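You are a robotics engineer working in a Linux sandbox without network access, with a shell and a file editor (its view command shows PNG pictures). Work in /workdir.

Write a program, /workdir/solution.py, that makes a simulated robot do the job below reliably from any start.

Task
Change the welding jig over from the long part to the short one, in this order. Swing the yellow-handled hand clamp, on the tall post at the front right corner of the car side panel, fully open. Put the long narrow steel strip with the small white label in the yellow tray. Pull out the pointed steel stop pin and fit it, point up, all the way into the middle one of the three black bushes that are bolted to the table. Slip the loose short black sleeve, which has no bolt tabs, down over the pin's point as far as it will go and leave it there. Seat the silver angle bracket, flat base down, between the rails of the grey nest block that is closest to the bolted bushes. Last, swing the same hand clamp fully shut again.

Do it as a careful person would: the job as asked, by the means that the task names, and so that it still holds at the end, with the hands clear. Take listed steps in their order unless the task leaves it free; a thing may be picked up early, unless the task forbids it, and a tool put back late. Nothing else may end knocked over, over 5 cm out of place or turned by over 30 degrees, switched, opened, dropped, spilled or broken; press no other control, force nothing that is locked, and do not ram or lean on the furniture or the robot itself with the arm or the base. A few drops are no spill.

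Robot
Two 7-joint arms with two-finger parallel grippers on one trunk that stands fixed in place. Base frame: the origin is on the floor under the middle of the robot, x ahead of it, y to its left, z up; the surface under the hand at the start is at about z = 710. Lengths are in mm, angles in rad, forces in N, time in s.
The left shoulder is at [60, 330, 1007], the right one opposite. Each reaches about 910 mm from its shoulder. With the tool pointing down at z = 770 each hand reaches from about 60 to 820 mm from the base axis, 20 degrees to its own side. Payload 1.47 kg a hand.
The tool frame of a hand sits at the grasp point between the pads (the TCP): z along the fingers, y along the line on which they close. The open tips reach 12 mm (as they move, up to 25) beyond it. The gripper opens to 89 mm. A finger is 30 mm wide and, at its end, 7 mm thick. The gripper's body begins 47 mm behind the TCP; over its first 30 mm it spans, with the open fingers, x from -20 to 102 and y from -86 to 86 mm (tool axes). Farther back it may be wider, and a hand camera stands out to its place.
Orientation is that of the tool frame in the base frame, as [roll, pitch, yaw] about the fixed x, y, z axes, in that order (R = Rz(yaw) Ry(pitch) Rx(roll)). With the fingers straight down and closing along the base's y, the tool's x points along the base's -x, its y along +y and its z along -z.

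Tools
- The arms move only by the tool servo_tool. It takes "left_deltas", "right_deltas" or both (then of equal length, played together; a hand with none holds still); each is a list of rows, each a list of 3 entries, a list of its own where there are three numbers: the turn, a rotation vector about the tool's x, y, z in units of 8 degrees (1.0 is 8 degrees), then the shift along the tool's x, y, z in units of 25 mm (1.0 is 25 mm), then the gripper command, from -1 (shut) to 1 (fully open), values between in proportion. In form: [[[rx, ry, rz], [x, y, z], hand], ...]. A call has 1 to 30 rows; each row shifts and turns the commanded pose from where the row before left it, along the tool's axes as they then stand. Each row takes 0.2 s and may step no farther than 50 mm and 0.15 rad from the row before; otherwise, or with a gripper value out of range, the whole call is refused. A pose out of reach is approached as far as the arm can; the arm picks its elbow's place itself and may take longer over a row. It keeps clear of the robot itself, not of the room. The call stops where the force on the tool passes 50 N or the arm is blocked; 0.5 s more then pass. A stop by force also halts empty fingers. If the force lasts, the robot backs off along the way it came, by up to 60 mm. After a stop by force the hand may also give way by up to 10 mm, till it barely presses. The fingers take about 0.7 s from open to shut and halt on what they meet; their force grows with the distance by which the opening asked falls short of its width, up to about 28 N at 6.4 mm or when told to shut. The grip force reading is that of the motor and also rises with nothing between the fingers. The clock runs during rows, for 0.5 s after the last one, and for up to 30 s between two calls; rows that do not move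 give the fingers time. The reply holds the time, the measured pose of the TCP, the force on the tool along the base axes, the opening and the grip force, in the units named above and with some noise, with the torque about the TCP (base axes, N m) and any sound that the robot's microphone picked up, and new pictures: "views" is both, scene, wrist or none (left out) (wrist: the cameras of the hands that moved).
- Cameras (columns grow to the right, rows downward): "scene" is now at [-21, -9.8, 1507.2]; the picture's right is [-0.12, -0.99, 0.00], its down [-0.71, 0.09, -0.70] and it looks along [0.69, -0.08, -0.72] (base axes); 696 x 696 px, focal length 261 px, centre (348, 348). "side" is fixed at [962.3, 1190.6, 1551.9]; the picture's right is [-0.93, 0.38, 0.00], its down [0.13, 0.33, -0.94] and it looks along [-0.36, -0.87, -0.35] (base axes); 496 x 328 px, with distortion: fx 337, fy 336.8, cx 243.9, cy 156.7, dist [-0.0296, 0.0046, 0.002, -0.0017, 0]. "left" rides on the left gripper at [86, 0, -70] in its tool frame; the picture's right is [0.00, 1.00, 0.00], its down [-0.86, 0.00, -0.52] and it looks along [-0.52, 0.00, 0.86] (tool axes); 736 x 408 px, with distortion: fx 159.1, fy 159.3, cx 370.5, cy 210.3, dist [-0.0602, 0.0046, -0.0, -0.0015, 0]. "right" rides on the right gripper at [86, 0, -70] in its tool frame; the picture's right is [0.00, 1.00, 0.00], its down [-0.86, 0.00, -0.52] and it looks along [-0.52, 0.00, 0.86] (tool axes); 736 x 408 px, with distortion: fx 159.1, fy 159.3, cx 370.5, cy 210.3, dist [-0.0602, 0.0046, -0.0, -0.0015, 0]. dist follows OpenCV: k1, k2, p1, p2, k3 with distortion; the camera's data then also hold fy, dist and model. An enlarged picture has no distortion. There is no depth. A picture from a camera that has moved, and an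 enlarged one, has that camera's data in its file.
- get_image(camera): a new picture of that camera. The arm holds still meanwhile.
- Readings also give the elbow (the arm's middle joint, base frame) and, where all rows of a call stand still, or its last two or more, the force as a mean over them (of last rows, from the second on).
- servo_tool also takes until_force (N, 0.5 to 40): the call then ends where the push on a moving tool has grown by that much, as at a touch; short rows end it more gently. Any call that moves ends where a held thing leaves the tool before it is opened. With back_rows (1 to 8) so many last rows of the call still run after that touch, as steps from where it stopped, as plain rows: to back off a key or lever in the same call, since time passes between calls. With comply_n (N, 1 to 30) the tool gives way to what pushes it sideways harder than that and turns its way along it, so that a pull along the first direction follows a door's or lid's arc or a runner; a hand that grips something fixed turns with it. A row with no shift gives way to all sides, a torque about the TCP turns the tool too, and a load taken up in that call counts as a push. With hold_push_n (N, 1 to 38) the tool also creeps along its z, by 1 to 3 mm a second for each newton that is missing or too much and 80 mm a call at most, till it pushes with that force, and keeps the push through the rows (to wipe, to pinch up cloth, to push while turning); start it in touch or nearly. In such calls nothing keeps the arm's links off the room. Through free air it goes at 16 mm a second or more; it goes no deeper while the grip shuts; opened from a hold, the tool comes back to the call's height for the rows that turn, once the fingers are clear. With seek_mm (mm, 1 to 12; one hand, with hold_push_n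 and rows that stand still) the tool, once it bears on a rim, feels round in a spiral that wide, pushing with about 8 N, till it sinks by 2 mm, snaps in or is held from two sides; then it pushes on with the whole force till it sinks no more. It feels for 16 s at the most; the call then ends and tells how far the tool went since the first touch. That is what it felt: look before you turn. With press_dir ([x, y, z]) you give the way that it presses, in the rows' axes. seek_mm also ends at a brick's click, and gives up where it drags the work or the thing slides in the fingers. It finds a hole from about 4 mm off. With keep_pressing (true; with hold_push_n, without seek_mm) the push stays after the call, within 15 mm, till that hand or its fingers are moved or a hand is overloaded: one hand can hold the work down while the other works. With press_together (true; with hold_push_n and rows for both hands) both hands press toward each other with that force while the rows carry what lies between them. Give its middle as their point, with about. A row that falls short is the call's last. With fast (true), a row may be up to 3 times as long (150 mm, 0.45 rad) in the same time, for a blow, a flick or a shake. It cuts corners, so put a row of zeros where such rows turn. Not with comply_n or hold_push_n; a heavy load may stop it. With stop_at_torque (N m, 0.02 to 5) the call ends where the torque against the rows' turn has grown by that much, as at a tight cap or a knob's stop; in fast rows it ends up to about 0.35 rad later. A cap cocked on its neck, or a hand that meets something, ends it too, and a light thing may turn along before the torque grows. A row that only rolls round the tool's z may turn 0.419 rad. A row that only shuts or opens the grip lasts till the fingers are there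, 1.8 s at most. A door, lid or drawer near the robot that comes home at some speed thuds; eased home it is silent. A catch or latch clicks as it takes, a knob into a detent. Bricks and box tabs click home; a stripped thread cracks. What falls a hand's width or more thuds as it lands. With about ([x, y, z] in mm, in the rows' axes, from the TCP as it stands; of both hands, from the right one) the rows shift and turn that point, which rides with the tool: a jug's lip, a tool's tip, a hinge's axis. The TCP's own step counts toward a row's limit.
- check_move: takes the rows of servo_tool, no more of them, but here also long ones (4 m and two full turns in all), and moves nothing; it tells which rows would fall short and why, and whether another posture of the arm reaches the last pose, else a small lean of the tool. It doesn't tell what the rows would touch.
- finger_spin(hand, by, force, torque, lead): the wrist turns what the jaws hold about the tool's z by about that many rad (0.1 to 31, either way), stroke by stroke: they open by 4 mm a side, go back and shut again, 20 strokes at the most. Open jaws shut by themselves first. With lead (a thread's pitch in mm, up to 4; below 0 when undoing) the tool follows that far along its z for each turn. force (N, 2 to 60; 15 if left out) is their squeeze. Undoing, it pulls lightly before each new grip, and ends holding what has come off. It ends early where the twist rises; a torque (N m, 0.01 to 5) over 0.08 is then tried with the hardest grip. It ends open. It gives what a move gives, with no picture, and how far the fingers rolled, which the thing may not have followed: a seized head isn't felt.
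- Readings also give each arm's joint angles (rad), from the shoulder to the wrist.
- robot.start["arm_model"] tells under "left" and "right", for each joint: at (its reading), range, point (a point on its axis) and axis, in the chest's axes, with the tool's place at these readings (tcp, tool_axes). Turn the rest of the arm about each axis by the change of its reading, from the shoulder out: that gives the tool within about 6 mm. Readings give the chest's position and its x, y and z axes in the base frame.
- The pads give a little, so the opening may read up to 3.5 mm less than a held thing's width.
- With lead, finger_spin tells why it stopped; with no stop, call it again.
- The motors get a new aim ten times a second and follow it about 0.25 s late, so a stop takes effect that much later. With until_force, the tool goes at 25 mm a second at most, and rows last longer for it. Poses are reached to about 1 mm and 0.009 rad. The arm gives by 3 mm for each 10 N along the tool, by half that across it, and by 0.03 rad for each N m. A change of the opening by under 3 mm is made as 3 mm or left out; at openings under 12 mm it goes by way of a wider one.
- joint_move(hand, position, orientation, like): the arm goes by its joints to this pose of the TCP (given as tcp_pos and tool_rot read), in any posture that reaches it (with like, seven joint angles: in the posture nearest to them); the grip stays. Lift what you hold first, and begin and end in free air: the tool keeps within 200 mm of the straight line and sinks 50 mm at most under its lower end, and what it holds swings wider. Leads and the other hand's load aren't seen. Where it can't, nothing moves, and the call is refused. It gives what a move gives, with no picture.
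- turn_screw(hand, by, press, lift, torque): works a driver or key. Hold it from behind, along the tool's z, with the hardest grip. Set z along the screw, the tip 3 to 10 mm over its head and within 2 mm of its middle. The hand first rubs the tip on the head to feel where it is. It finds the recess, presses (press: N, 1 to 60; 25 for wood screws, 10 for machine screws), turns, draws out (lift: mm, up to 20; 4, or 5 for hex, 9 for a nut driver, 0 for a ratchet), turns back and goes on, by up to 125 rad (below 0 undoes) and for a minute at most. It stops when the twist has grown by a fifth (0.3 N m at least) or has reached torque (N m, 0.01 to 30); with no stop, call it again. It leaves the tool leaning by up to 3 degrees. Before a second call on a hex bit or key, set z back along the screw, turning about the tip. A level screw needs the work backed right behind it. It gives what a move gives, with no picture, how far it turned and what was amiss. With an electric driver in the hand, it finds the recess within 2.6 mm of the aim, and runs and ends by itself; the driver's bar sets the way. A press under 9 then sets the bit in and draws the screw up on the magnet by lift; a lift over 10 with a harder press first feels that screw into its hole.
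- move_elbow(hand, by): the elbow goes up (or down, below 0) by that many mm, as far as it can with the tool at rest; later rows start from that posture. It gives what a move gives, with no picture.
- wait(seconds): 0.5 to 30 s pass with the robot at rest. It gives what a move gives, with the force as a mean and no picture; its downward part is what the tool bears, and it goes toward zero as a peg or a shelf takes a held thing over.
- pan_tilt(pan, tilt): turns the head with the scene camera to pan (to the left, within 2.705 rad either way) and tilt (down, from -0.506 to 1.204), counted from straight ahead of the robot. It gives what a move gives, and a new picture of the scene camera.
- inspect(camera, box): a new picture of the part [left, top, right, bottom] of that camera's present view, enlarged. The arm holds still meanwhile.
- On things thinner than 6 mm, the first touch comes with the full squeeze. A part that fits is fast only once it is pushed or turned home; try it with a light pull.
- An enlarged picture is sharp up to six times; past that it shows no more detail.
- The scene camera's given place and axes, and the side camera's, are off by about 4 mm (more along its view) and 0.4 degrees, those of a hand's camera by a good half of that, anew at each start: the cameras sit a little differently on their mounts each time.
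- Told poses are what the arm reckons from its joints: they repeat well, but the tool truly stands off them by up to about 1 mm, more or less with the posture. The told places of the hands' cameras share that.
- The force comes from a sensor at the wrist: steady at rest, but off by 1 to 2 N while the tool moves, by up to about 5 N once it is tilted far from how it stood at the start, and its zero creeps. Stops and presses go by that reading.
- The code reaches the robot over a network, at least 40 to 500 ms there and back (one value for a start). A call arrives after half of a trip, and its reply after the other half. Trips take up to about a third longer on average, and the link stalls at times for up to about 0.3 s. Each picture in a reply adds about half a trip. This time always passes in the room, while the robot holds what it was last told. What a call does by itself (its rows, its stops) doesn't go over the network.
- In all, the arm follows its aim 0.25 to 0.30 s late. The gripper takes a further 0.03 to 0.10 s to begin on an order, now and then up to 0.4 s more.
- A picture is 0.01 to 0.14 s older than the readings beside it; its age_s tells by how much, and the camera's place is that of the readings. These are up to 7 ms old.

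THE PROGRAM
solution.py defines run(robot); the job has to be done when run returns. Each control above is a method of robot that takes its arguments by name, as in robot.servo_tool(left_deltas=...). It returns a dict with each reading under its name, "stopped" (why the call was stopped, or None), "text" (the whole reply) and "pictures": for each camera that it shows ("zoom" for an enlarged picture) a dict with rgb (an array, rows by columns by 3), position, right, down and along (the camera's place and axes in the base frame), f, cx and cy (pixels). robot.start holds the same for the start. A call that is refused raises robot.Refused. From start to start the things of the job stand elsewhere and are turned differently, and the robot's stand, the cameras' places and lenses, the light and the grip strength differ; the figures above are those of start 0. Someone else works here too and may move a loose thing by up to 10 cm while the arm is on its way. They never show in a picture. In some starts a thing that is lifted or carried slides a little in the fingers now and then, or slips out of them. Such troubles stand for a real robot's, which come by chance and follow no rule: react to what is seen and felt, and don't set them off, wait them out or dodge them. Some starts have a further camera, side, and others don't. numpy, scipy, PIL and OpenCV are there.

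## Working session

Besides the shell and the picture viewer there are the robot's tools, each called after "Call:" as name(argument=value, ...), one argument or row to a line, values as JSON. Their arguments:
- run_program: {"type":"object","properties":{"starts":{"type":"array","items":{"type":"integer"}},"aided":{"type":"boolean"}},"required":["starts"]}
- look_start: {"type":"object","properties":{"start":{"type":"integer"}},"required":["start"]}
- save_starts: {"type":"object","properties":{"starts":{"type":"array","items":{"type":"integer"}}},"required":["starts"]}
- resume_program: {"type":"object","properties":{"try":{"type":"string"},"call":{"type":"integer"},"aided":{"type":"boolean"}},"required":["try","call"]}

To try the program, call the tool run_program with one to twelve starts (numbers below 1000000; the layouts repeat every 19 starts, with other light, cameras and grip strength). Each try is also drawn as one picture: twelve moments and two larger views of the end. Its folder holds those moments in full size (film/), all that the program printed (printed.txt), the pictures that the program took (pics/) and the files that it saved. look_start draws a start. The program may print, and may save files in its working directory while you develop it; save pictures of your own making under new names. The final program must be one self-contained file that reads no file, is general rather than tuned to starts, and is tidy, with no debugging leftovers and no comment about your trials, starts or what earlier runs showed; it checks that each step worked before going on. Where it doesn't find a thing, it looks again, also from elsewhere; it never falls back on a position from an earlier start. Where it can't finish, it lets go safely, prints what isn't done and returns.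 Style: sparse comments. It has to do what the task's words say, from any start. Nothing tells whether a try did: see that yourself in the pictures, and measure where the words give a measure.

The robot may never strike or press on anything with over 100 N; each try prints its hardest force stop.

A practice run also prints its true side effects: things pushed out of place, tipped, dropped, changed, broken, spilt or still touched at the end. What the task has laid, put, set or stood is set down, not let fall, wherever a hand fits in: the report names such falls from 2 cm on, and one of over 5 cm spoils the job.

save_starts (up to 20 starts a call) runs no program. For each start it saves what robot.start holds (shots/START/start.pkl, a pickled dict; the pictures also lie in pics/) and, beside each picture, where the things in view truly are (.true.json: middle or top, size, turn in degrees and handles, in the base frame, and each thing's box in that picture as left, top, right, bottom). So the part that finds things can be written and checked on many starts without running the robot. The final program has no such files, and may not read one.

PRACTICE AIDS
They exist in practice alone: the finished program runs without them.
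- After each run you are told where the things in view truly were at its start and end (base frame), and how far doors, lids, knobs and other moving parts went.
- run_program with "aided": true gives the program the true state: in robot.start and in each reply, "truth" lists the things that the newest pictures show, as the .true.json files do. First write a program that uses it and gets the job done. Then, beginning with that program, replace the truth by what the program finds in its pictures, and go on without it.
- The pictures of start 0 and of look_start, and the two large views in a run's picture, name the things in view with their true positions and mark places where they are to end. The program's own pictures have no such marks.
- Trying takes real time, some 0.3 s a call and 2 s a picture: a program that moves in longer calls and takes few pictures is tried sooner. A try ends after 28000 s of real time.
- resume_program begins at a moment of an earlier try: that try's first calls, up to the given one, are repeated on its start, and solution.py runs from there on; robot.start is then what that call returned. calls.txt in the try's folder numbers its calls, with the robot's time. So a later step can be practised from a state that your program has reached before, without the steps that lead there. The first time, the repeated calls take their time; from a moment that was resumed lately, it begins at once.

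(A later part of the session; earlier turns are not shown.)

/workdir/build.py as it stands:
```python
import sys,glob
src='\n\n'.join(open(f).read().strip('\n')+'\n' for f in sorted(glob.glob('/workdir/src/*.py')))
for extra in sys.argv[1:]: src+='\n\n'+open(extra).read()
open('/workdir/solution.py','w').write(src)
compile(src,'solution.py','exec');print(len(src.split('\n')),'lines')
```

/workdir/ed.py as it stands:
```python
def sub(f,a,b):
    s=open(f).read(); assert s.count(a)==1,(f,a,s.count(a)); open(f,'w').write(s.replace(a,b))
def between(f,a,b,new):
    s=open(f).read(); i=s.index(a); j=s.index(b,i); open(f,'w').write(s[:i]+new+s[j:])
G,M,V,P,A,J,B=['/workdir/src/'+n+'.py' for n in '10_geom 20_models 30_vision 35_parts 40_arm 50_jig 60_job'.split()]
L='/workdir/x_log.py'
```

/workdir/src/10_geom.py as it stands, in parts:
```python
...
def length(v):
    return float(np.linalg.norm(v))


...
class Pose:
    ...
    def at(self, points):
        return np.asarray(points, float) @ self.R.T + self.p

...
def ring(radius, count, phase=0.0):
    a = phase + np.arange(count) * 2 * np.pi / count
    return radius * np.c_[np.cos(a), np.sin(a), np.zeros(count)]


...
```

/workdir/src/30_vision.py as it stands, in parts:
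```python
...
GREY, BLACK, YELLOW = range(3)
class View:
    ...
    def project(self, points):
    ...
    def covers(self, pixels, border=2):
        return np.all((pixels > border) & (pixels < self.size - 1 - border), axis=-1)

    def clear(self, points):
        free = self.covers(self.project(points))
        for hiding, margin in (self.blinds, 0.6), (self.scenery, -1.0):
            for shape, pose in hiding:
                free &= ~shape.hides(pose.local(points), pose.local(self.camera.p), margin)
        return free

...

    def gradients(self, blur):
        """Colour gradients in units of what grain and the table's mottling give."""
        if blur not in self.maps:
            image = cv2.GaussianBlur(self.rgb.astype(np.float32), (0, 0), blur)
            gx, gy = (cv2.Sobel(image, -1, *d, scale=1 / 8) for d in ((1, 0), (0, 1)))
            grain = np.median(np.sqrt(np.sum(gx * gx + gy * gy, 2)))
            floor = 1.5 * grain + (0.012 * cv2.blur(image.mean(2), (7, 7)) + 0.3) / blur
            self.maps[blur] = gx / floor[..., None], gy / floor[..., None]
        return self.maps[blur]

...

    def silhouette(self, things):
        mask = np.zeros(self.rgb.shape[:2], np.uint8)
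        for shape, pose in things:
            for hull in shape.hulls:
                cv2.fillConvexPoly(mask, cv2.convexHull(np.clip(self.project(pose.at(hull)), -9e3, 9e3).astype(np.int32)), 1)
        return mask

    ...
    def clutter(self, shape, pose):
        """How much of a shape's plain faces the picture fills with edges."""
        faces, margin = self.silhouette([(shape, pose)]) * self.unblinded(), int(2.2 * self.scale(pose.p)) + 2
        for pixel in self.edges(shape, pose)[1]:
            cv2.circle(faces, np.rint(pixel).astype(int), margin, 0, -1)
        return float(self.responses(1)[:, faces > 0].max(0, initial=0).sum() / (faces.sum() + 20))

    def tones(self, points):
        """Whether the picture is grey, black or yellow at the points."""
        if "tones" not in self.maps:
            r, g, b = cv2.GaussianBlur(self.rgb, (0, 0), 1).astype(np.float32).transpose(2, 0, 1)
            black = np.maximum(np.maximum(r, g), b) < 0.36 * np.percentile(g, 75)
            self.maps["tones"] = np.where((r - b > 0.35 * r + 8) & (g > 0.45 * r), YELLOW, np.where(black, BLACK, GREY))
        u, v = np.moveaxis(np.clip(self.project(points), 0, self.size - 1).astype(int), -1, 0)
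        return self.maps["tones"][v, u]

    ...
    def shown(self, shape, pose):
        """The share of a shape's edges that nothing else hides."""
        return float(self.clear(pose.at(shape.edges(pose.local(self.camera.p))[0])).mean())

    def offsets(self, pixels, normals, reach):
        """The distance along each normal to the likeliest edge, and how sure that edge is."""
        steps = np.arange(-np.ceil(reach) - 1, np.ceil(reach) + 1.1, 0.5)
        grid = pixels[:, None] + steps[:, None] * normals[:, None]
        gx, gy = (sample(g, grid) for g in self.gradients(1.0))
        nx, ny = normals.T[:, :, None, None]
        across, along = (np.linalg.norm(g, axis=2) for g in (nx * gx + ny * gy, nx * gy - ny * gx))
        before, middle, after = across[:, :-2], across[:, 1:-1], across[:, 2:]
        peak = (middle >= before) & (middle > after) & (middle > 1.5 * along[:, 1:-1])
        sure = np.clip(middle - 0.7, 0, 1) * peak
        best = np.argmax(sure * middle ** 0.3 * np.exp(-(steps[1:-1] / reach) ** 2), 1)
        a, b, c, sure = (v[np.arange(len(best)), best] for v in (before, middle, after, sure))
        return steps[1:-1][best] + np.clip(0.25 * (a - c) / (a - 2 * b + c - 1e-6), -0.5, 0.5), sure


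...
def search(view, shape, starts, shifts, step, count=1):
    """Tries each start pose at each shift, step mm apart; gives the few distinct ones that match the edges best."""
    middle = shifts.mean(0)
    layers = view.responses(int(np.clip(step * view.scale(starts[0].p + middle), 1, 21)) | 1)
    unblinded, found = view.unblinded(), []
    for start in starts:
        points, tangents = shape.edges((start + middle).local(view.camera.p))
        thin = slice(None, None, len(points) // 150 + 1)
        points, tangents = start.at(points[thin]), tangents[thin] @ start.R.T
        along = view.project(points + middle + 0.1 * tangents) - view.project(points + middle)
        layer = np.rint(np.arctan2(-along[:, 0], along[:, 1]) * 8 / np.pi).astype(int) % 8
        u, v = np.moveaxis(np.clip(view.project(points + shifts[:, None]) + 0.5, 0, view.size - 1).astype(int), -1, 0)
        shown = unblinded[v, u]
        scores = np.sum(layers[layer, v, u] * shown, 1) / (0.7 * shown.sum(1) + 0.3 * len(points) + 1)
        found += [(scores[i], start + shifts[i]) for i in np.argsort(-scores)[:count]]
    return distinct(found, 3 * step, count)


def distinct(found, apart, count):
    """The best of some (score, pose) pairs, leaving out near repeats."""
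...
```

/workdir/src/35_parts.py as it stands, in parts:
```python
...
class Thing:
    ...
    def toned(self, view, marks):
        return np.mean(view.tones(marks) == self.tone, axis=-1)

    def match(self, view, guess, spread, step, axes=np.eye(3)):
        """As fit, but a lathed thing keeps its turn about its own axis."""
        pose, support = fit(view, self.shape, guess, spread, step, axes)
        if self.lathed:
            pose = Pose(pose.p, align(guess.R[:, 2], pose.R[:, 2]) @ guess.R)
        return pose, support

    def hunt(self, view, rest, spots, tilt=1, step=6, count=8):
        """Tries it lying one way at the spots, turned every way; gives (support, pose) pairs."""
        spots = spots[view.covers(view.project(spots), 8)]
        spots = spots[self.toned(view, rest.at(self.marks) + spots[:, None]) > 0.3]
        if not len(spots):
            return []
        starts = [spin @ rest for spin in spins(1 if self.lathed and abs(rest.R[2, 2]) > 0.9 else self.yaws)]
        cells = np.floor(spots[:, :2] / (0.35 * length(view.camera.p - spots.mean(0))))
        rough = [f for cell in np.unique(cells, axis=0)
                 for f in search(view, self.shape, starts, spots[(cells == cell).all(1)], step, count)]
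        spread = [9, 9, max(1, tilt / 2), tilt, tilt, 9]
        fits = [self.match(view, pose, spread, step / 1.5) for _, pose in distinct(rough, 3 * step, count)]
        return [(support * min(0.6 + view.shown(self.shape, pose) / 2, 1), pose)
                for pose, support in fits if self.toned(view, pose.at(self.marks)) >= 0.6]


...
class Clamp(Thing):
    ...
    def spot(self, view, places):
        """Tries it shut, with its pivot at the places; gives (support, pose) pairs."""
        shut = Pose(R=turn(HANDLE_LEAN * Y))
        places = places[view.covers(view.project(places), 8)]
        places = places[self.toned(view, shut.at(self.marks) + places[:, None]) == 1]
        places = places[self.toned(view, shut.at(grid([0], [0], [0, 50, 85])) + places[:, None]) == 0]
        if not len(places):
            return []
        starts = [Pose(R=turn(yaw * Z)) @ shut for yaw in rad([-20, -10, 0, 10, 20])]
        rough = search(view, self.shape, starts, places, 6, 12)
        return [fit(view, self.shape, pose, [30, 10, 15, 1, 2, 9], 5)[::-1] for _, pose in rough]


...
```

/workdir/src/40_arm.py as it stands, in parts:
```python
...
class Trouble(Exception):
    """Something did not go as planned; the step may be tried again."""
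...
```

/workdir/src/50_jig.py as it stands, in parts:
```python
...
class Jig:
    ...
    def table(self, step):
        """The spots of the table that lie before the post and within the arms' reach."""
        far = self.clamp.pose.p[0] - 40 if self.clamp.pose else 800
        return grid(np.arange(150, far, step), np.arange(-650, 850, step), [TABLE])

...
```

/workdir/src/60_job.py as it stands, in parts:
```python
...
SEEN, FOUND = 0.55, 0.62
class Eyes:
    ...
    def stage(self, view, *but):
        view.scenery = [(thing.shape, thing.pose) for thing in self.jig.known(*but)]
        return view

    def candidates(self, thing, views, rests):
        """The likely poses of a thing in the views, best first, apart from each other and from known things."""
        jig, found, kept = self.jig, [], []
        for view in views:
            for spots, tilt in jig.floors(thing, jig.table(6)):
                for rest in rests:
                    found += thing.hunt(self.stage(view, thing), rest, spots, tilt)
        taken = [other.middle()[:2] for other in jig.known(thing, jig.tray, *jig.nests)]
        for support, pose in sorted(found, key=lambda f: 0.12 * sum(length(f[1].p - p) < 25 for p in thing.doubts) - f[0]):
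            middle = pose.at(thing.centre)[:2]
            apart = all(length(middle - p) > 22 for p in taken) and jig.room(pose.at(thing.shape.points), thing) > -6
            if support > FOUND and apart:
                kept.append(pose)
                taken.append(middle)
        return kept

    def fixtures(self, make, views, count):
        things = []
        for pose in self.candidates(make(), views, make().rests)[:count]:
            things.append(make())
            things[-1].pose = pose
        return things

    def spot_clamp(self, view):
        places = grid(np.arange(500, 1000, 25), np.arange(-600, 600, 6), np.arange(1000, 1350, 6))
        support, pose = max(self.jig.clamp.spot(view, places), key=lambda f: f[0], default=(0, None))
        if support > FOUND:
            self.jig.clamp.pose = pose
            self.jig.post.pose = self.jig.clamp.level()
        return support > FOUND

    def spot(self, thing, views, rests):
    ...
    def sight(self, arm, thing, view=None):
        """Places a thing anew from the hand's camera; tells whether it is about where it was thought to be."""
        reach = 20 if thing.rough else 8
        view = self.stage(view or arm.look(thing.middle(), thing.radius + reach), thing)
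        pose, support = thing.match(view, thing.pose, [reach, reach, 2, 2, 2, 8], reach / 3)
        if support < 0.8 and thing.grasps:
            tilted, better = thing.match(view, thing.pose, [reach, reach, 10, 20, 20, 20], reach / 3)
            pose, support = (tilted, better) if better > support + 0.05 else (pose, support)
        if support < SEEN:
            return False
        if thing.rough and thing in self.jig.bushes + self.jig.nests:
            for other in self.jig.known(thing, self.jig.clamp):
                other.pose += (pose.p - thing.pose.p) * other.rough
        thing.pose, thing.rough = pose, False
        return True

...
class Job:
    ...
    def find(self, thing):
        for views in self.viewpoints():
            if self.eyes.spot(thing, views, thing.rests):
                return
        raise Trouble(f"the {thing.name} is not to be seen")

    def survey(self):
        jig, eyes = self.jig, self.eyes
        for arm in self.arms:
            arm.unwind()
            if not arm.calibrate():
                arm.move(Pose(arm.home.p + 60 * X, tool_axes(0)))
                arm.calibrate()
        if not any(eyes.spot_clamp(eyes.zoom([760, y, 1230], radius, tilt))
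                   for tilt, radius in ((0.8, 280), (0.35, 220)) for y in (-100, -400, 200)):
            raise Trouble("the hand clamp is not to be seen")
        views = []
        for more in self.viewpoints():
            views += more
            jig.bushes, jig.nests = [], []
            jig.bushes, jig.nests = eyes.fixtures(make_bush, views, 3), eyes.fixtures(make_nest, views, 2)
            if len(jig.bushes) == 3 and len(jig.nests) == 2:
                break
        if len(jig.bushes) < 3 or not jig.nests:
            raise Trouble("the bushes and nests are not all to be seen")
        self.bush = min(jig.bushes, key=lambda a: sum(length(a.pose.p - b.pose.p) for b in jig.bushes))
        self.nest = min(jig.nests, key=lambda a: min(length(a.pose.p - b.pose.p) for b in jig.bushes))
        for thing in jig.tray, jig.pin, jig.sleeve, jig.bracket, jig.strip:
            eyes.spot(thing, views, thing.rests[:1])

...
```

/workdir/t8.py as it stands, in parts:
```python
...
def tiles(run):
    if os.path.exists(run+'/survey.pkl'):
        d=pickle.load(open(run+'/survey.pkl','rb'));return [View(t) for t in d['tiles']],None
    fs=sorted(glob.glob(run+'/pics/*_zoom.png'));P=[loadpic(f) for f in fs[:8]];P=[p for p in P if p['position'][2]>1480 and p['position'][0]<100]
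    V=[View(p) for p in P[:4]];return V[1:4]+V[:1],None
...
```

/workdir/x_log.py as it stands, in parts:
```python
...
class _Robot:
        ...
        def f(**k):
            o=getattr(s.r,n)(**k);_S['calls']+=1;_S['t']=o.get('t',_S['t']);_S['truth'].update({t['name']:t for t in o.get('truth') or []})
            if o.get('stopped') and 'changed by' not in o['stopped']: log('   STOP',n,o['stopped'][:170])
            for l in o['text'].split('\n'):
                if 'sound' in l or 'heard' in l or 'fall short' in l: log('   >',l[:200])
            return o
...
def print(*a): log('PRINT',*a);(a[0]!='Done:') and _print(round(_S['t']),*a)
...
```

```bash
cd /workdir && python3 - <<'E'
from ed import *
sub(P,'''    def match(self, view''','''    def trust(self, view, pose, support):
        """The support, lowered where much is hidden or where a loose part's faces are not plain."""
        plain = 0.1 - view.clutter(self.shape, pose) / 2 if self.grasps else 0
        return support * min(0.6 + view.shown(self.shape, pose) / 2, 1) + plain

    def match(self, view''')
sub(P,'''        return [(support * min(0.6 + view.shown(self.shape, pose) / 2, 1), pose)
                for pose, support in fits if self.toned(view, pose.at(self.marks)) >= 0.6]''',
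'''        return [(self.trust(view, pose, support) - 0.12 * sum(length(pose.p - p) < 25 for p in self.doubts), pose)
                for pose, support in fits if support > 0.5 and self.toned(view, pose.at(self.marks)) >= 0.6]''')
sub(P,'turned every way; gives (support, pose) pairs.','turned every way; gives (trust, pose) pairs.')
sub(B,'''        for support, pose in sorted(found, key=lambda f: 0.12 * sum(length(f[1].p - p) < 25 for p in thing.doubts) - f[0]):''','''        for trust, pose in sorted(found, key=lambda f: -f[0]):''')
sub(B,'if support > FOUND and apart:','if trust > FOUND and apart:')
sub(B,'''        if support < SEEN:
            return False
''','''        if support < SEEN or thing.rough and thing.grasps and thing.trust(view, pose, support) < FOUND:
            return False
''')
sub(B,'''                return
        raise Trouble(f"the {thing.name} is not to be seen")''','''                return
        thing.doubts.clear()
        raise Trouble(f"the {thing.name} is not to be seen")''')
sub(B,'jig.sleeve, jig.bracket, jig.strip:','jig.sleeve, jig.strip, jig.bracket:')
E
python3 build.py x_log.py
```

```text
1437 lines
```

Call:
run_program(
  starts=[2,4,6,7,10,11,13,14,15,16,17],
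  aided=true,
)

```text
start 2: the program ran to its end; ended at 393 s after 177 calls; force stops 0; side effects: none; picture: runs/018_start2/film.png
truly, at the start (base frame, mm): front right hand clamp middle [773.0, -68.0, 1195.0], turned to -0.0 degrees (shut 0.0, open 75.0); test coupon middle [555.0, 323.0, 760.0], turned -90.0 degrees; pin tray middle [331.0, -234.0, 727.0], turned 166.0 degrees; locating pin middle [530.0, -280.0, 750.0], turned -90.0 degrees; middle pin bush top [530.0, 100.0, 710.0], turned -90.0 degrees; spare bush middle [386.0, 127.0, 725.0], turned -113.0 degrees; gusset bracket middle [401.0, 363.0, 728.0], turned -118.0 degrees; right bracket nest top [550.0, 340.0, 740.0], turned -90.0 degrees
truly, at the end (base frame, mm): front right hand clamp middle [773.0, -68.0, 1195.0], turned to -0.0 degrees (shut 0.0, open 75.0); test coupon middle [331.0, -234.0, 726.0], turned -134.0 degrees; pin tray middle [331.0, -234.0, 727.0], turned 166.0 degrees; locating pin middle [530.0, 100.0, 750.0], turned -45.0 degrees; middle pin bush top [530.0, 100.0, 710.0], turned -90.0 degrees; spare bush middle [530.0, 100.0, 790.0], turned -121.0 degrees; gusset bracket middle [550.0, 340.0, 758.0], turned 91.0 degrees; right bracket nest top [550.0, 340.0, 740.0], turned -90.0 degrees
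truly, parts that move: front right hand clamp turns from 0 (shut) to 75 (open) degrees: -0 at the start, -0 to 74.9 on the way, -0 at the end
t 393 calls 177 cpu 89

start 4: the program ran to its end; ended at 286 s after 139 calls; force stops 0; side effects: none; picture: runs/018_start4/film.png
truly, at the start (base frame, mm): front right hand clamp middle [823.0, -118.0, 1195.0], turned to -0.0 degrees (shut 0.0, open 75.0); test coupon middle [605.0, 273.0, 760.0], turned -90.0 degrees; pin tray middle [350.0, -125.0, 727.0], turned -158.0 degrees; locating pin middle [580.0, -330.0, 750.0], turned -90.0 degrees; middle pin bush top [580.0, 50.0, 710.0], turned -90.0 degrees; spare bush middle [450.0, 46.0, 725.0], turned 37.0 degrees; gusset bracket middle [422.0, 133.0, 728.0], turned -150.0 degrees; right bracket nest top [600.0, 290.0, 740.0], turned -90.0 degrees
truly, at the end (base frame, mm): front right hand clamp middle [823.0, -118.0, 1195.0], turned to 0.1 degrees (shut 0.0, open 75.0); test coupon middle [349.0, -126.0, 726.0], turned -98.0 degrees; pin tray middle [350.0, -125.0, 727.0], turned -158.0 degrees; locating pin middle [580.0, 50.0, 750.0], turned -58.0 degrees; middle pin bush top [580.0, 50.0, 710.0], turned -90.0 degrees; spare bush middle [580.0, 50.0, 790.0], turned 37.0 degrees; gusset bracket middle [600.0, 290.0, 758.0], turned 91.0 degrees; right bracket nest top [600.0, 290.0, 740.0], turned -90.0 degrees
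truly, parts that move: front right hand clamp turns from 0 (shut) to 75 (open) degrees: -0 at the start, -0 to 75 on the way, 0.1 at the end; side hand clamp turns from 0 (shut) to 75 (open) degrees: -0 at the start, -0 to -0 on the way, -0 at the end
t 286 calls 139 cpu 85

start 6: the program ran to its end; ended at 366 s after 151 calls; force stops 0; side effects: none; picture: runs/018_start6/film.png
truly, at the start (base frame, mm): front right hand clamp middle [823.0, -118.0, 1195.0], turned to -0.0 degrees (shut 0.0, open 75.0); test coupon middle [605.0, 273.0, 760.0], turned -90.0 degrees; pin tray middle [310.0, 8.0, 727.0], turned -179.0 degrees; locating pin middle [580.0, -330.0, 750.0], turned -90.0 degrees; middle pin bush top [580.0, 50.0, 710.0], turned -90.0 degrees; spare bush middle [446.0, 58.0, 725.0], turned 41.0 degrees; gusset bracket middle [471.0, 236.0, 728.0], turned 128.0 degrees; right bracket nest top [600.0, 290.0, 740.0], turned -90.0 degrees
truly, at the end (base frame, mm): front right hand clamp middle [823.0, -118.0, 1195.0], turned to 0.1 degrees (shut 0.0, open 75.0); test coupon middle [311.0, 9.0, 726.0], turned -119.0 degrees; pin tray middle [310.0, 8.0, 727.0], turned -179.0 degrees; locating pin middle [580.0, 50.0, 750.0], turned -59.0 degrees; middle pin bush top [580.0, 50.0, 710.0], turned -90.0 degrees; spare bush middle [580.0, 50.0, 790.0], turned 41.0 degrees; gusset bracket middle [601.0, 290.0, 758.0], turned 90.0 degrees; right bracket nest top [600.0, 290.0, 740.0], turned -90.0 degrees
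truly, parts that move: front right hand clamp turns from 0 (shut) to 75 (open) degrees: -0 at the start, -0 to 75 on the way, 0.1 at the end; side hand clamp turns from 0 (shut) to 75 (open) degrees: -0 at the start, -0 to -0 on the way, -0 at the end
236 Trouble: the bracket did not come along
t 366 calls 151 cpu 157

start 7: the program ran to its end; ended at 527 s after 236 calls; force stops 0; side effects: none; picture: runs/018_start7/film.png
truly, at the start (base frame, mm): front right hand clamp middle [823.0, -118.0, 1195.0], turned to -0.0 degrees (shut 0.0, open 75.0); test coupon middle [605.0, 273.0, 760.0], turned -90.0 degrees; pin tray middle [316.0, -104.0, 727.0], turned -8.0 degrees; locating pin middle [580.0, -330.0, 750.0], turned -90.0 degrees; middle pin bush top [580.0, 50.0, 710.0], turned -90.0 degrees; spare bush middle [378.0, 109.0, 725.0], turned -70.0 degrees; gusset bracket middle [394.0, 211.0, 728.0], turned -142.0 degrees; right bracket nest top [600.0, 290.0, 740.0], turned -90.0 degrees
truly, at the end (base frame, mm): front right hand clamp middle [823.0, -118.0, 1195.0], turned to 0.1 degrees (shut 0.0, open 75.0); test coupon middle [316.0, -103.0, 726.0], turned -128.0 degrees; pin tray middle [316.0, -104.0, 727.0], turned -8.0 degrees; locating pin middle [580.0, 50.0, 750.0], turned -60.0 degrees; middle pin bush top [580.0, 50.0, 710.0], turned -90.0 degrees; spare bush middle [580.0, 50.0, 789.0], turned -42.0 degrees; gusset bracket middle [601.0, 291.0, 758.0], turned 90.0 degrees; right bracket nest top [600.0, 290.0, 740.0], turned -90.0 degrees
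truly, parts that move: front right hand clamp turns from 0 (shut) to 75 (open) degrees: -0 at the start, -0 to 75 on the way, 0.1 at the end; side hand clamp turns from 0 (shut) to 75 (open) degrees: -0 at the start, -0 to -0 on the way, -0 at the end
194 Trouble: the sleeve did not come along
265 Trouble: the left hand did not get there (stopped in row 9 (left hand): the held thing left the tool; the commanded pose is now the measured one)
399 Trouble: the nest cannot be made out
t 526 calls 236 cpu 236

start 10: the program ran to its end; ended at 325 s after 158 calls; force stops 0; side effects: none; picture: runs/018_start10/film.png
truly, at the start (base frame, mm): front right hand clamp middle [773.0, -68.0, 1195.0], turned to -0.0 degrees (shut 0.0, open 75.0); test coupon middle [555.0, 323.0, 760.0], turned -90.0 degrees; pin tray middle [342.0, -248.0, 727.0], turned -92.0 degrees; locating pin middle [530.0, -280.0, 750.0], turned -90.0 degrees; middle pin bush top [530.0, 100.0, 710.0], turned -90.0 degrees; spare bush middle [373.0, 50.0, 725.0], turned -74.0 degrees; gusset bracket middle [386.0, 235.0, 728.0], turned 61.0 degrees; right bracket nest top [550.0, 340.0, 740.0], turned -90.0 degrees
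truly, at the end (base frame, mm): front right hand clamp middle [773.0, -68.0, 1195.0], turned to 0.1 degrees (shut 0.0, open 75.0); test coupon middle [343.0, -249.0, 726.0], turned 148.0 degrees; pin tray middle [342.0, -248.0, 727.0], turned -92.0 degrees; locating pin middle [530.0, 100.0, 750.0], turned -43.0 degrees; middle pin bush top [530.0, 100.0, 710.0], turned -90.0 degrees; spare bush middle [531.0, 100.0, 789.0], turned -45.0 degrees; gusset bracket middle [551.0, 339.0, 758.0], turned 90.0 degrees; right bracket nest top [550.0, 340.0, 740.0], turned -90.0 degrees
truly, parts that move: front right hand clamp turns from 0 (shut) to 75 (open) degrees: -0 at the start, -0 to 75 on the way, 0.1 at the end; side hand clamp turns from 0 (shut) to 75 (open) degrees: -0 at the start, -0 to -0 on the way, -0 at the end
t 325 calls 158 cpu 84

start 11: the program did not end by itself; ended at 59 s after 22 calls; force stops 0; side effects: none; picture: runs/018_start11/film.png
truly, at the start (base frame, mm): front right hand clamp middle [773.0, -68.0, 1195.0], turned to -0.0 degrees (shut 0.0, open 75.0); test coupon middle [555.0, 323.0, 760.0], turned -90.0 degrees; pin tray middle [306.0, -116.0, 727.0], turned -153.0 degrees; locating pin middle [530.0, -280.0, 750.0], turned -90.0 degrees; middle pin bush top [530.0, 100.0, 710.0], turned -90.0 degrees; spare bush middle [368.0, 154.0, 725.0], turned -11.0 degrees; gusset bracket middle [362.0, 323.0, 728.0], turned 90.0 degrees; right bracket nest top [550.0, 340.0, 740.0], turned -90.0 degrees
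truly, at the end (base frame, mm): front right hand clamp middle [773.0, -68.0, 1195.0], turned to -0.0 degrees (shut 0.0, open 75.0); test coupon middle [555.0, 323.0, 760.0], turned -90.0 degrees; pin tray middle [306.0, -116.0, 727.0], turned -153.0 degrees; locating pin middle [530.0, -280.0, 750.0], turned -90.0 degrees; middle pin bush top [530.0, 100.0, 710.0], turned -90.0 degrees; spare bush middle [368.0, 154.0, 725.0], turned -11.0 degrees; gusset bracket middle [362.0, 323.0, 728.0], turned 90.0 degrees; right bracket nest top [550.0, 340.0, 740.0], turned -90.0 degrees
truly, parts that move: front right hand clamp turns from 0 (shut) to 75 (open) degrees: -0 at the start, -0 to -0 on the way, -0 at the end

start 13: the program ran to its end; ended at 392 s after 176 calls; force stops 0; side effects: none; picture: runs/018_start13/film.png
truly, at the start (base frame, mm): front right hand clamp middle [773.0, -68.0, 1195.0], turned to -0.0 degrees (shut 0.0, open 75.0); test coupon middle [555.0, 323.0, 760.0], turned -90.0 degrees; pin tray middle [387.0, -288.0, 727.0], turned 179.0 degrees; locating pin middle [530.0, -280.0, 750.0], turned -90.0 degrees; middle pin bush top [530.0, 100.0, 710.0], turned -90.0 degrees; spare bush middle [396.0, 39.0, 725.0], turned -54.0 degrees; gusset bracket middle [417.0, 123.0, 728.0], turned 96.0 degrees; right bracket nest top [550.0, 340.0, 740.0], turned -90.0 degrees
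truly, at the end (base frame, mm): front right hand clamp middle [773.0, -68.0, 1195.0], turned to 0.0 degrees (shut 0.0, open 75.0); test coupon middle [386.0, -288.0, 726.0], turned 119.0 degrees; pin tray middle [387.0, -288.0, 727.0], turned 179.0 degrees; locating pin middle [530.0, 99.0, 750.0], turned -44.0 degrees; middle pin bush top [530.0, 100.0, 710.0], turned -90.0 degrees; spare bush middle [531.0, 99.0, 790.0], turned -30.0 degrees; gusset bracket middle [551.0, 340.0, 758.0], turned 90.0 degrees; right bracket nest top [550.0, 340.0, 740.0], turned -90.0 degrees
truly, parts that move: front right hand clamp turns from 0 (shut) to 75 (open) degrees: -0 at the start, -0 to 75 on the way, 0 at the end; side hand clamp turns from 0 (shut) to 75 (open) degrees: -0 at the start, -0 to -0 on the way, -0 at the end
219 Trouble: the fingers missed the bracket
295 Trouble: the nest cannot be made out
t 392 calls 176 cpu 154

start 14: the program ran to its end; ended at 434 s after 175 calls; force stops 0; side effects: none; picture: runs/018_start14/film.png
truly, at the start (base frame, mm): front right hand clamp middle [773.0, -68.0, 1195.0], turned to -0.0 degrees (shut 0.0, open 75.0); test coupon middle [555.0, 323.0, 760.0], turned -90.0 degrees; pin tray middle [277.0, -233.0, 727.0], turned 5.0 degrees; locating pin middle [530.0, -280.0, 750.0], turned -90.0 degrees; middle pin bush top [530.0, 100.0, 710.0], turned -90.0 degrees; spare bush middle [391.0, 40.0, 725.0], turned 47.0 degrees; gusset bracket middle [380.0, 215.0, 728.0], turned -102.0 degrees; right bracket nest top [550.0, 340.0, 740.0], turned -90.0 degrees
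truly, at the end (base frame, mm): front right hand clamp middle [773.0, -68.0, 1195.0], turned to -0.0 degrees (shut 0.0, open 75.0); test coupon middle [277.0, -234.0, 726.0], turned 125.0 degrees; pin tray middle [277.0, -233.0, 727.0], turned 5.0 degrees; locating pin middle [530.0, 99.0, 750.0], turned -43.0 degrees; middle pin bush top [530.0, 100.0, 710.0], turned -90.0 degrees; spare bush middle [530.0, 99.0, 790.0], turned 60.0 degrees; gusset bracket middle [551.0, 340.0, 758.0], turned 90.0 degrees; right bracket nest top [550.0, 340.0, 740.0], turned -90.0 degrees
truly, parts that move: front right hand clamp turns from 0 (shut) to 75 (open) degrees: -0 at the start, -0 to 75 on the way, -0 at the end; side hand clamp turns from 0 (shut) to 75 (open) degrees: -0 at the start, -0 to -0 on the way, -0 at the end
211 Trouble: the hand met something beside the sleeve
248 Trouble: the sleeve did not come along
282 Trouble: the sleeve did not come along
t 434 calls 175 cpu 93

start 15: the program ran to its end; ended at 325 s after 166 calls; force stops 0; side effects: none; picture: runs/018_start15/film.png
truly, at the start (base frame, mm): front right hand clamp middle [773.0, -68.0, 1195.0], turned to -0.0 degrees (shut 0.0, open 75.0); test coupon middle [555.0, 323.0, 760.0], turned -90.0 degrees; pin tray middle [305.0, -123.0, 727.0], turned 158.0 degrees; locating pin middle [530.0, -280.0, 750.0], turned -90.0 degrees; middle pin bush top [530.0, 100.0, 710.0], turned -90.0 degrees; spare bush middle [387.0, 127.0, 725.0], turned -110.0 degrees; gusset bracket middle [370.0, 289.0, 728.0], turned 149.0 degrees; right bracket nest top [550.0, 340.0, 740.0], turned -90.0 degrees
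truly, at the end (base frame, mm): front right hand clamp middle [773.0, -68.0, 1195.0], turned to 0.0 degrees (shut 0.0, open 75.0); test coupon middle [306.0, -123.0, 726.0], turned -142.0 degrees; pin tray middle [305.0, -123.0, 727.0], turned 158.0 degrees; locating pin middle [529.0, 100.0, 750.0], turned -43.0 degrees; middle pin bush top [530.0, 100.0, 710.0], turned -90.0 degrees; spare bush middle [530.0, 100.0, 790.0], turned -111.0 degrees; gusset bracket middle [551.0, 340.0, 758.0], turned 90.0 degrees; right bracket nest top [550.0, 340.0, 740.0], turned -90.0 degrees
truly, parts that move: front right hand clamp turns from 0 (shut) to 75 (open) degrees: -0 at the start, -0 to 75 on the way, 0 at the end; side hand clamp turns from 0 (shut) to 75 (open) degrees: -0 at the start, -0 to -0 on the way, -0 at the end
t 325 calls 166 cpu 92

start 16: the program did not end by itself; ended at 27 s after 12 calls; force stops 0; side effects: none; picture: runs/018_start16/film.png
truly, at the start (base frame, mm): front right hand clamp middle [773.0, -68.0, 1195.0], turned to -0.0 degrees (shut 0.0, open 75.0); test coupon middle [555.0, 323.0, 760.0], turned -90.0 degrees; pin tray middle [312.0, -274.0, 727.0], turned -84.0 degrees; locating pin middle [530.0, -280.0, 750.0], turned -90.0 degrees; middle pin bush top [530.0, 100.0, 710.0], turned -90.0 degrees; spare bush middle [366.0, -17.0, 725.0], turned 151.0 degrees; gusset bracket middle [366.0, 199.0, 728.0], turned -144.0 degrees; right bracket nest top [550.0, 340.0, 740.0], turned -90.0 degrees
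truly, at the end (base frame, mm): front right hand clamp middle [773.0, -68.0, 1195.0], turned to -0.0 degrees (shut 0.0, open 75.0); test coupon middle [555.0, 323.0, 760.0], turned -90.0 degrees; pin tray middle [312.0, -274.0, 727.0], turned -84.0 degrees; locating pin middle [530.0, -280.0, 750.0], turned -90.0 degrees; middle pin bush top [530.0, 100.0, 710.0], turned -90.0 degrees; spare bush middle [366.0, -17.0, 725.0], turned 151.0 degrees; gusset bracket middle [366.0, 199.0, 728.0], turned -144.0 degrees; right bracket nest top [550.0, 340.0, 740.0], turned -90.0 degrees
truly, parts that move: front right hand clamp turns from 0 (shut) to 75 (open) degrees: -0 at the start, -0 to -0 on the way, -0 at the end

start 17: the program did not end by itself; ended at 17 s after 9 calls; force stops 0; side effects: none; picture: runs/018_start17/film.png
truly, at the start (base frame, mm): front right hand clamp middle [773.0, -118.0, 1195.0], turned to -0.0 degrees (shut 0.0, open 75.0); test coupon middle [555.0, 273.0, 760.0], turned -90.0 degrees; pin tray middle [360.0, -308.0, 727.0], turned 171.0 degrees; locating pin middle [530.0, -330.0, 750.0], turned -90.0 degrees; middle pin bush top [530.0, 50.0, 710.0], turned -90.0 degrees; spare bush middle [416.0, -91.0, 725.0], turned -173.0 degrees; gusset bracket middle [391.0, 179.0, 728.0], turned -151.0 degrees; right bracket nest top [550.0, 290.0, 740.0], turned -90.0 degrees
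truly, at the end (base frame, mm): front right hand clamp middle [773.0, -118.0, 1195.0], turned to -0.0 degrees (shut 0.0, open 75.0); test coupon middle [555.0, 273.0, 760.0], turned -90.0 degrees; pin tray middle [360.0, -308.0, 727.0], turned 171.0 degrees; locating pin middle [530.0, -330.0, 750.0], turned -90.0 degrees; middle pin bush top [530.0, 50.0, 710.0], turned -90.0 degrees; spare bush middle [416.0, -91.0, 725.0], turned -173.0 degrees; gusset bracket middle [391.0, 179.0, 728.0], turned -151.0 degrees; right bracket nest top [550.0, 290.0, 740.0], turned -90.0 degrees
truly, parts that move: front right hand clamp turns from 0 (shut) to 75 (open) degrees: -0 at the start, -0 to -0 on the way, -0 at the end
```

```bash
cd /workdir; for s in 11 16 17; do echo S$s; ls -la --time-style=full-iso runs/018_start$s | cut -c30-; cat runs/018_start$s/printed.txt | tail -5; tail -14 runs/018_start$s/calls.txt | tr '\n' ';'; echo; done; ls -ld --time-style=full-iso runs/018_*/film.png | cut -c30-; free -m; df -h /workdir | tail -1; cat /sys/fs/cgroup/memory.max /sys/fs/cgroup/memory.events 2>/dev/null
```

```text
S11

096 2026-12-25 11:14:35.943083026 +0000 .
096 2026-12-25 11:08:04.523064313 +0000 ..
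393 1970-01-01 00:00:00.000000000 +0000 calls.txt
096 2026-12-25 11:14:35.655083012 +0000 film
235 1970-01-01 00:00:00.000000000 +0000 film.png
096 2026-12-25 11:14:01.475081378 +0000 pics
  0 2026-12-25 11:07:24.826900225 +0000 printed.txt
768 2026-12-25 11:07:24.305828859 +0000 solution.py
9 17.2 s inspect;10 18.6 s pan_tilt;11 19.6 s inspect;12 20.5 s inspect;13 50.8 s inspect;14 51.7 s inspect;15 52.5 s inspect;16 53.3 s inspect;17 54.1 s inspect;18 55.0 s inspect;19 55.8 s inspect;20 56.7 s inspect;21 57.6 s inspect;22 58.4 s inspect;
S16

4096 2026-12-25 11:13:30.331079889 +0000 .
4096 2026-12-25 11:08:04.523064313 +0000 ..
 217 1970-01-01 00:00:00.000000000 +0000 calls.txt
4096 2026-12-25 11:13:30.151079881 +0000 film
6424 1970-01-01 00:00:00.000000000 +0000 film.png
4096 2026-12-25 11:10:20.343070807 +0000 pics
   0 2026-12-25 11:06:43.446381853 +0000 printed.txt
8768 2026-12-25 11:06:42.925071317 +0000 solution.py
1 5.2 s joint_move;2 5.5 s inspect;3 9.9 s servo_tool;4 10.2 s inspect;5 15.8 s joint_move;6 16.0 s inspect;7 17.6 s pan_tilt;8 18.1 s inspect;9 25.6 s servo_tool;10 25.9 s inspect;11 26.3 s inspect;12 26.8 s inspect;
S17

4096 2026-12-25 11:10:28.839071213 +0000 .
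4096 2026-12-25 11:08:04.523064313 +0000 ..
 158 1970-01-01 00:00:00.000000000 +0000 calls.txt
4096 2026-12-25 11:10:28.751071208 +0000 film
2664 1970-01-01 00:00:00.000000000 +0000 film.png
4096 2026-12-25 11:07:12.579621875 +0000 pics
   0 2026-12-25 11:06:41.938901157 +0000 printed.txt
8768 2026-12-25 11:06:41.418031331 +0000 solution.py
1 5.0 s joint_move;2 5.2 s inspect;3 10.6 s joint_move;4 10.7 s inspect;5 12.1 s pan_tilt;6 12.4 s inspect;7 16.0 s inspect;8 16.3 s inspect;9 16.5 s inspect;
611 1970-01-01 00:00:00.000000000 +0000 runs/018_start10/film.png
235 1970-01-01 00:00:00.000000000 +0000 runs/018_start11/film.png
549 1970-01-01 00:00:00.000000000 +0000 runs/018_start13/film.png
831 1970-01-01 00:00:00.000000000 +0000 runs/018_start14/film.png
753 1970-01-01 00:00:00.000000000 +0000 runs/018_start15/film.png
424 1970-01-01 00:00:00.000000000 +0000 runs/018_start16/film.png
664 1970-01-01 00:00:00.000000000 +0000 runs/018_start17/film.png
131 1970-01-01 00:00:00.000000000 +0000 runs/018_start2/film.png
708 1970-01-01 00:00:00.000000000 +0000 runs/018_start4/film.png
243 1970-01-01 00:00:00.000000000 +0000 runs/018_start6/film.png
918 1970-01-01 00:00:00.000000000 +0000 runs/018_start7/film.png
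               total        used        free      shared  buff/cache   available
Mem:            3984         333        3459          13         414        3651
Swap:              0           0           0
/dev/vda        252G  2.9G   79G   4% /
```

View /workdir/v/a.png

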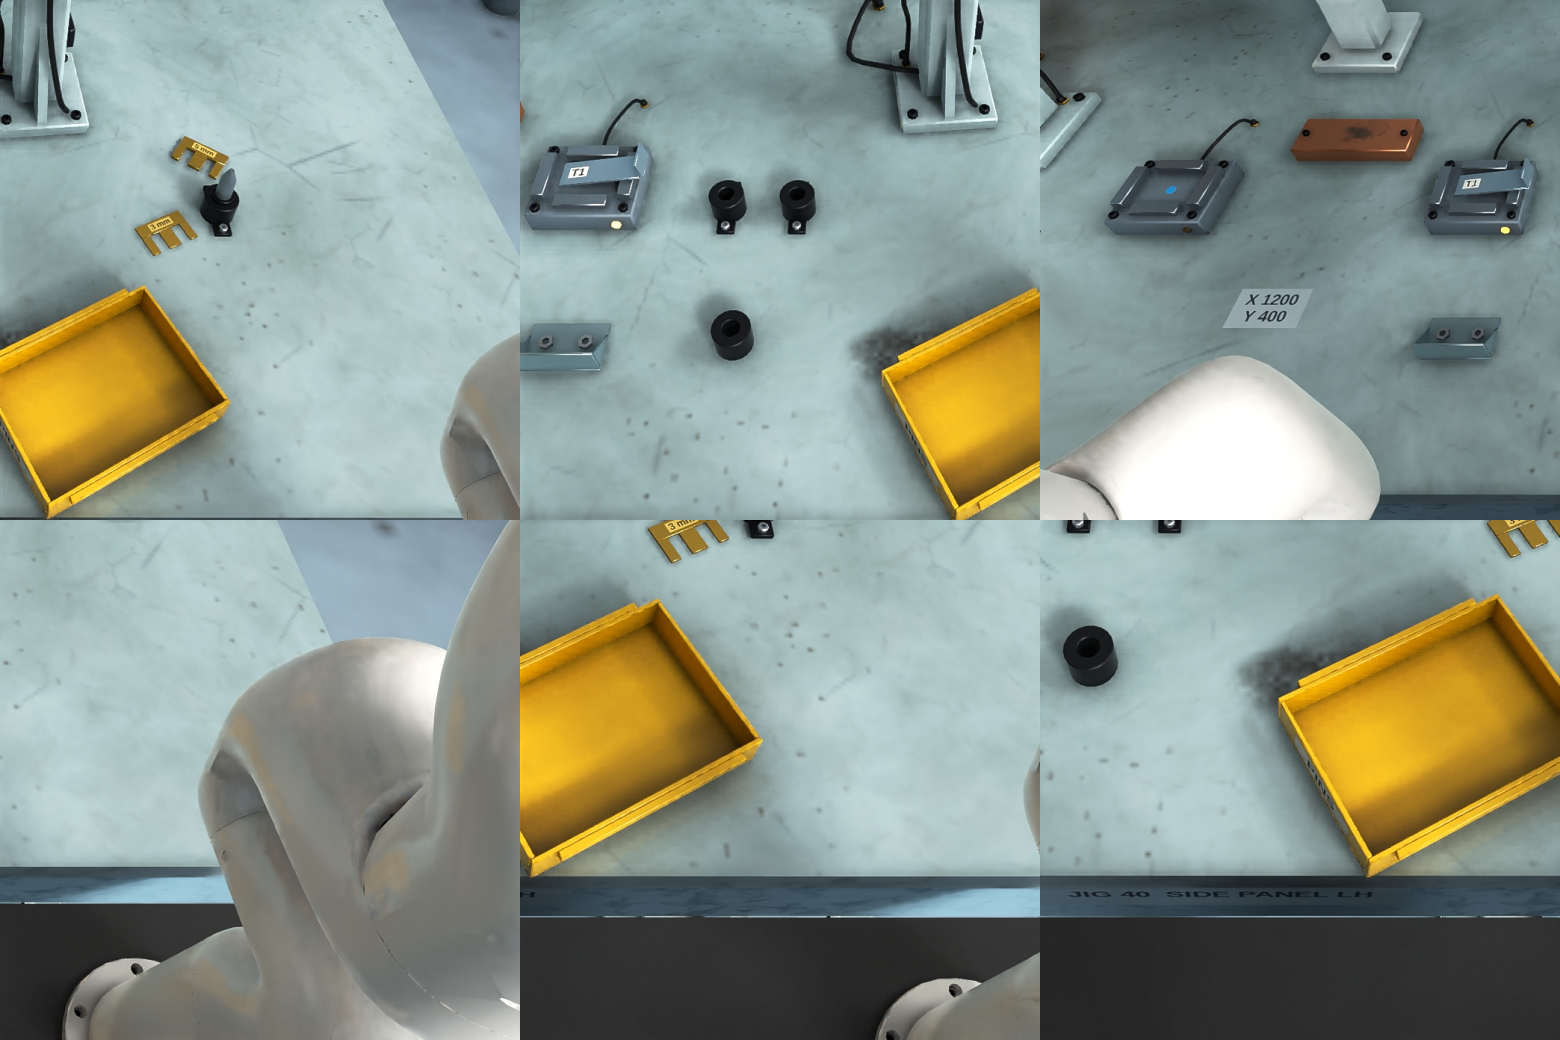

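```bash
cd /workdir && python3 - <<'E'
from ed import *
between(V,'    def gradients(self','    def silhouette(self','''    def gradients(self):
        """Colour gradients in units of what grain and the table's mottling give."""
        if "gradients" not in self.maps:
            image = cv2.GaussianBlur(self.rgb.astype(np.float32), (0, 0), 1)
            gx, gy = (cv2.Sobel(image, -1, *d, scale=1 / 8) for d in ((1, 0), (0, 1)))
            grain = np.median(np.sqrt(np.sum(gx * gx + gy * gy, 2)))
            floor = 1.5 * grain + 0.012 * cv2.blur(image.mean(2), (7, 7)) + 0.3
            self.maps["gradients"] = gx / floor[..., None], gy / floor[..., None]
        return self.maps["gradients"]

    def responses(self, width):
        """For eight directions of its normal, how surely (of 255) an edge passes through a window that wide."""
        if "edges" not in self.maps:
            gx, gy = self.gradients()
            xx, xy, yy = (np.einsum("ijk,ijk->ij", a, b) for a, b in ((gx, gx), (gx, gy), (gy, gy)))
            across = [np.sqrt(np.abs(c * c * xx + 2 * c * s * xy + s * s * yy)) for c, s, _ in ring(1, 16)[:8].tolist()]
            layers = (np.clip((across[i] - 2 * across[i - 4]) / 1.5 - 0.4, 0, 1) * 255 for i in range(8))
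            self.maps["edges"] = [cv2.blur(layer.astype(np.uint8), (3, 3)) for layer in layers]
        if width not in self.maps:
            window = np.ones((width, width), np.uint8)
            self.maps[width] = np.array([cv2.blur(cv2.dilate(e, window), window.shape) for e in self.maps["edges"]])
        return self.maps[width]

''')
sub(V,'.max(0, initial=0).sum() / (faces.sum() + 20))','.max(0, initial=0).sum() / 255 / (faces.sum() + 20))')
sub(V,'for g in self.gradients(1.0))','for g in self.gradients())')
sub(V,'scores = np.sum(layers[layer, v, u] * shown, 1) / (0.7','scores = np.sum(layers[layer, v, u] * shown, 1) / 255 / (0.7')
sub(V,'''            self.maps["tones"] = np.where((r - b > 0.35 * r + 8) & (g > 0.45 * r), YELLOW, np.where(black, BLACK, GREY))''',
'''            yellow = (r - b > 0.35 * r + 8) & (g > 0.45 * r)
            self.maps["tones"] = np.select([yellow, black], [YELLOW, BLACK], GREY).astype(np.uint8)''')
sub(P,'''        places = places[view.covers(view.project(places), 8)]
        places = places[self.toned(view, shut.at(self.marks) + places[:, None]) == 1]
''','''        for mark in shut.at(self.marks):
            places = places[view.tones(places + mark) == YELLOW]
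        places = places[view.covers(view.project(places), 8)]
''')
sub(B,'''                    found += thing.hunt(self.stage(view, thing), rest, spots, tilt)
''','''                    found += thing.hunt(self.stage(view, thing), rest, spots, tilt)
            view.maps.clear()
''')
E
cat > p1.py <<'E'
from t8 import *
import resource
m=lambda tag:print(tag,resource.getrusage(0).ru_maxrss//1024,'MB',round(time.process_time(),1),'s')
m('import')
V,_=tiles(sys.argv[1]);jig=Jig();eyes=Eyes(None,jig);m('tiles');print(eyes.spot_clamp(V[3]));V[3].maps.clear();m('clamp')
for mk,n in (make_bush,3),(make_nest,2):
    th=mk();r=[f for v in V[:3] for f in th.hunt(v,th.rests[0],jig.table(6))];print([(round(sc,2),*p.p[:2].round().tolist()) for sc,p in distinct(r,25,5)]);[v.maps.clear() for v in V];m(th.name)
jig.bushes=eyes.fixtures(make_bush,V[:3],3);jig.nests=eyes.fixtures(make_nest,V[:3],2);m('fix');print(len(jig.bushes),len(jig.nests))
for th in jig.tray,jig.pin,jig.sleeve,jig.strip,jig.bracket: eyes.spot(th,V[:3],th.rests[:1]);m(th.name)
E
OMP_NUM_THREADS=1 python3 p1.py runs/018_start11
```

```text
import 92 MB 0.5 s
tiles 107 MB 0.7 s
True
clamp 155 MB 3.5 s
[(0.84, 530.0, 175.0), (0.84, 530.0, 175.0), (0.83, 530.0, 95.0), (0.82, 530.0, 95.0), (0.71, 530.0, -285.0)]
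bush 212 MB 4.5 s
[(0.72, 549.0, 730.0), (0.62, 550.0, 730.0), (0.61, 550.0, 334.0), (0.55, 550.0, 334.0)]
nest 260 MB 14.3 s
fix 260 MB 25.9 s
3 1
tray 260 MB 29.9 s
pin 260 MB 30.1 s
sleeve 260 MB 30.7 s
strip 260 MB 38.7 s
bracket 260 MB 49.3 s
```

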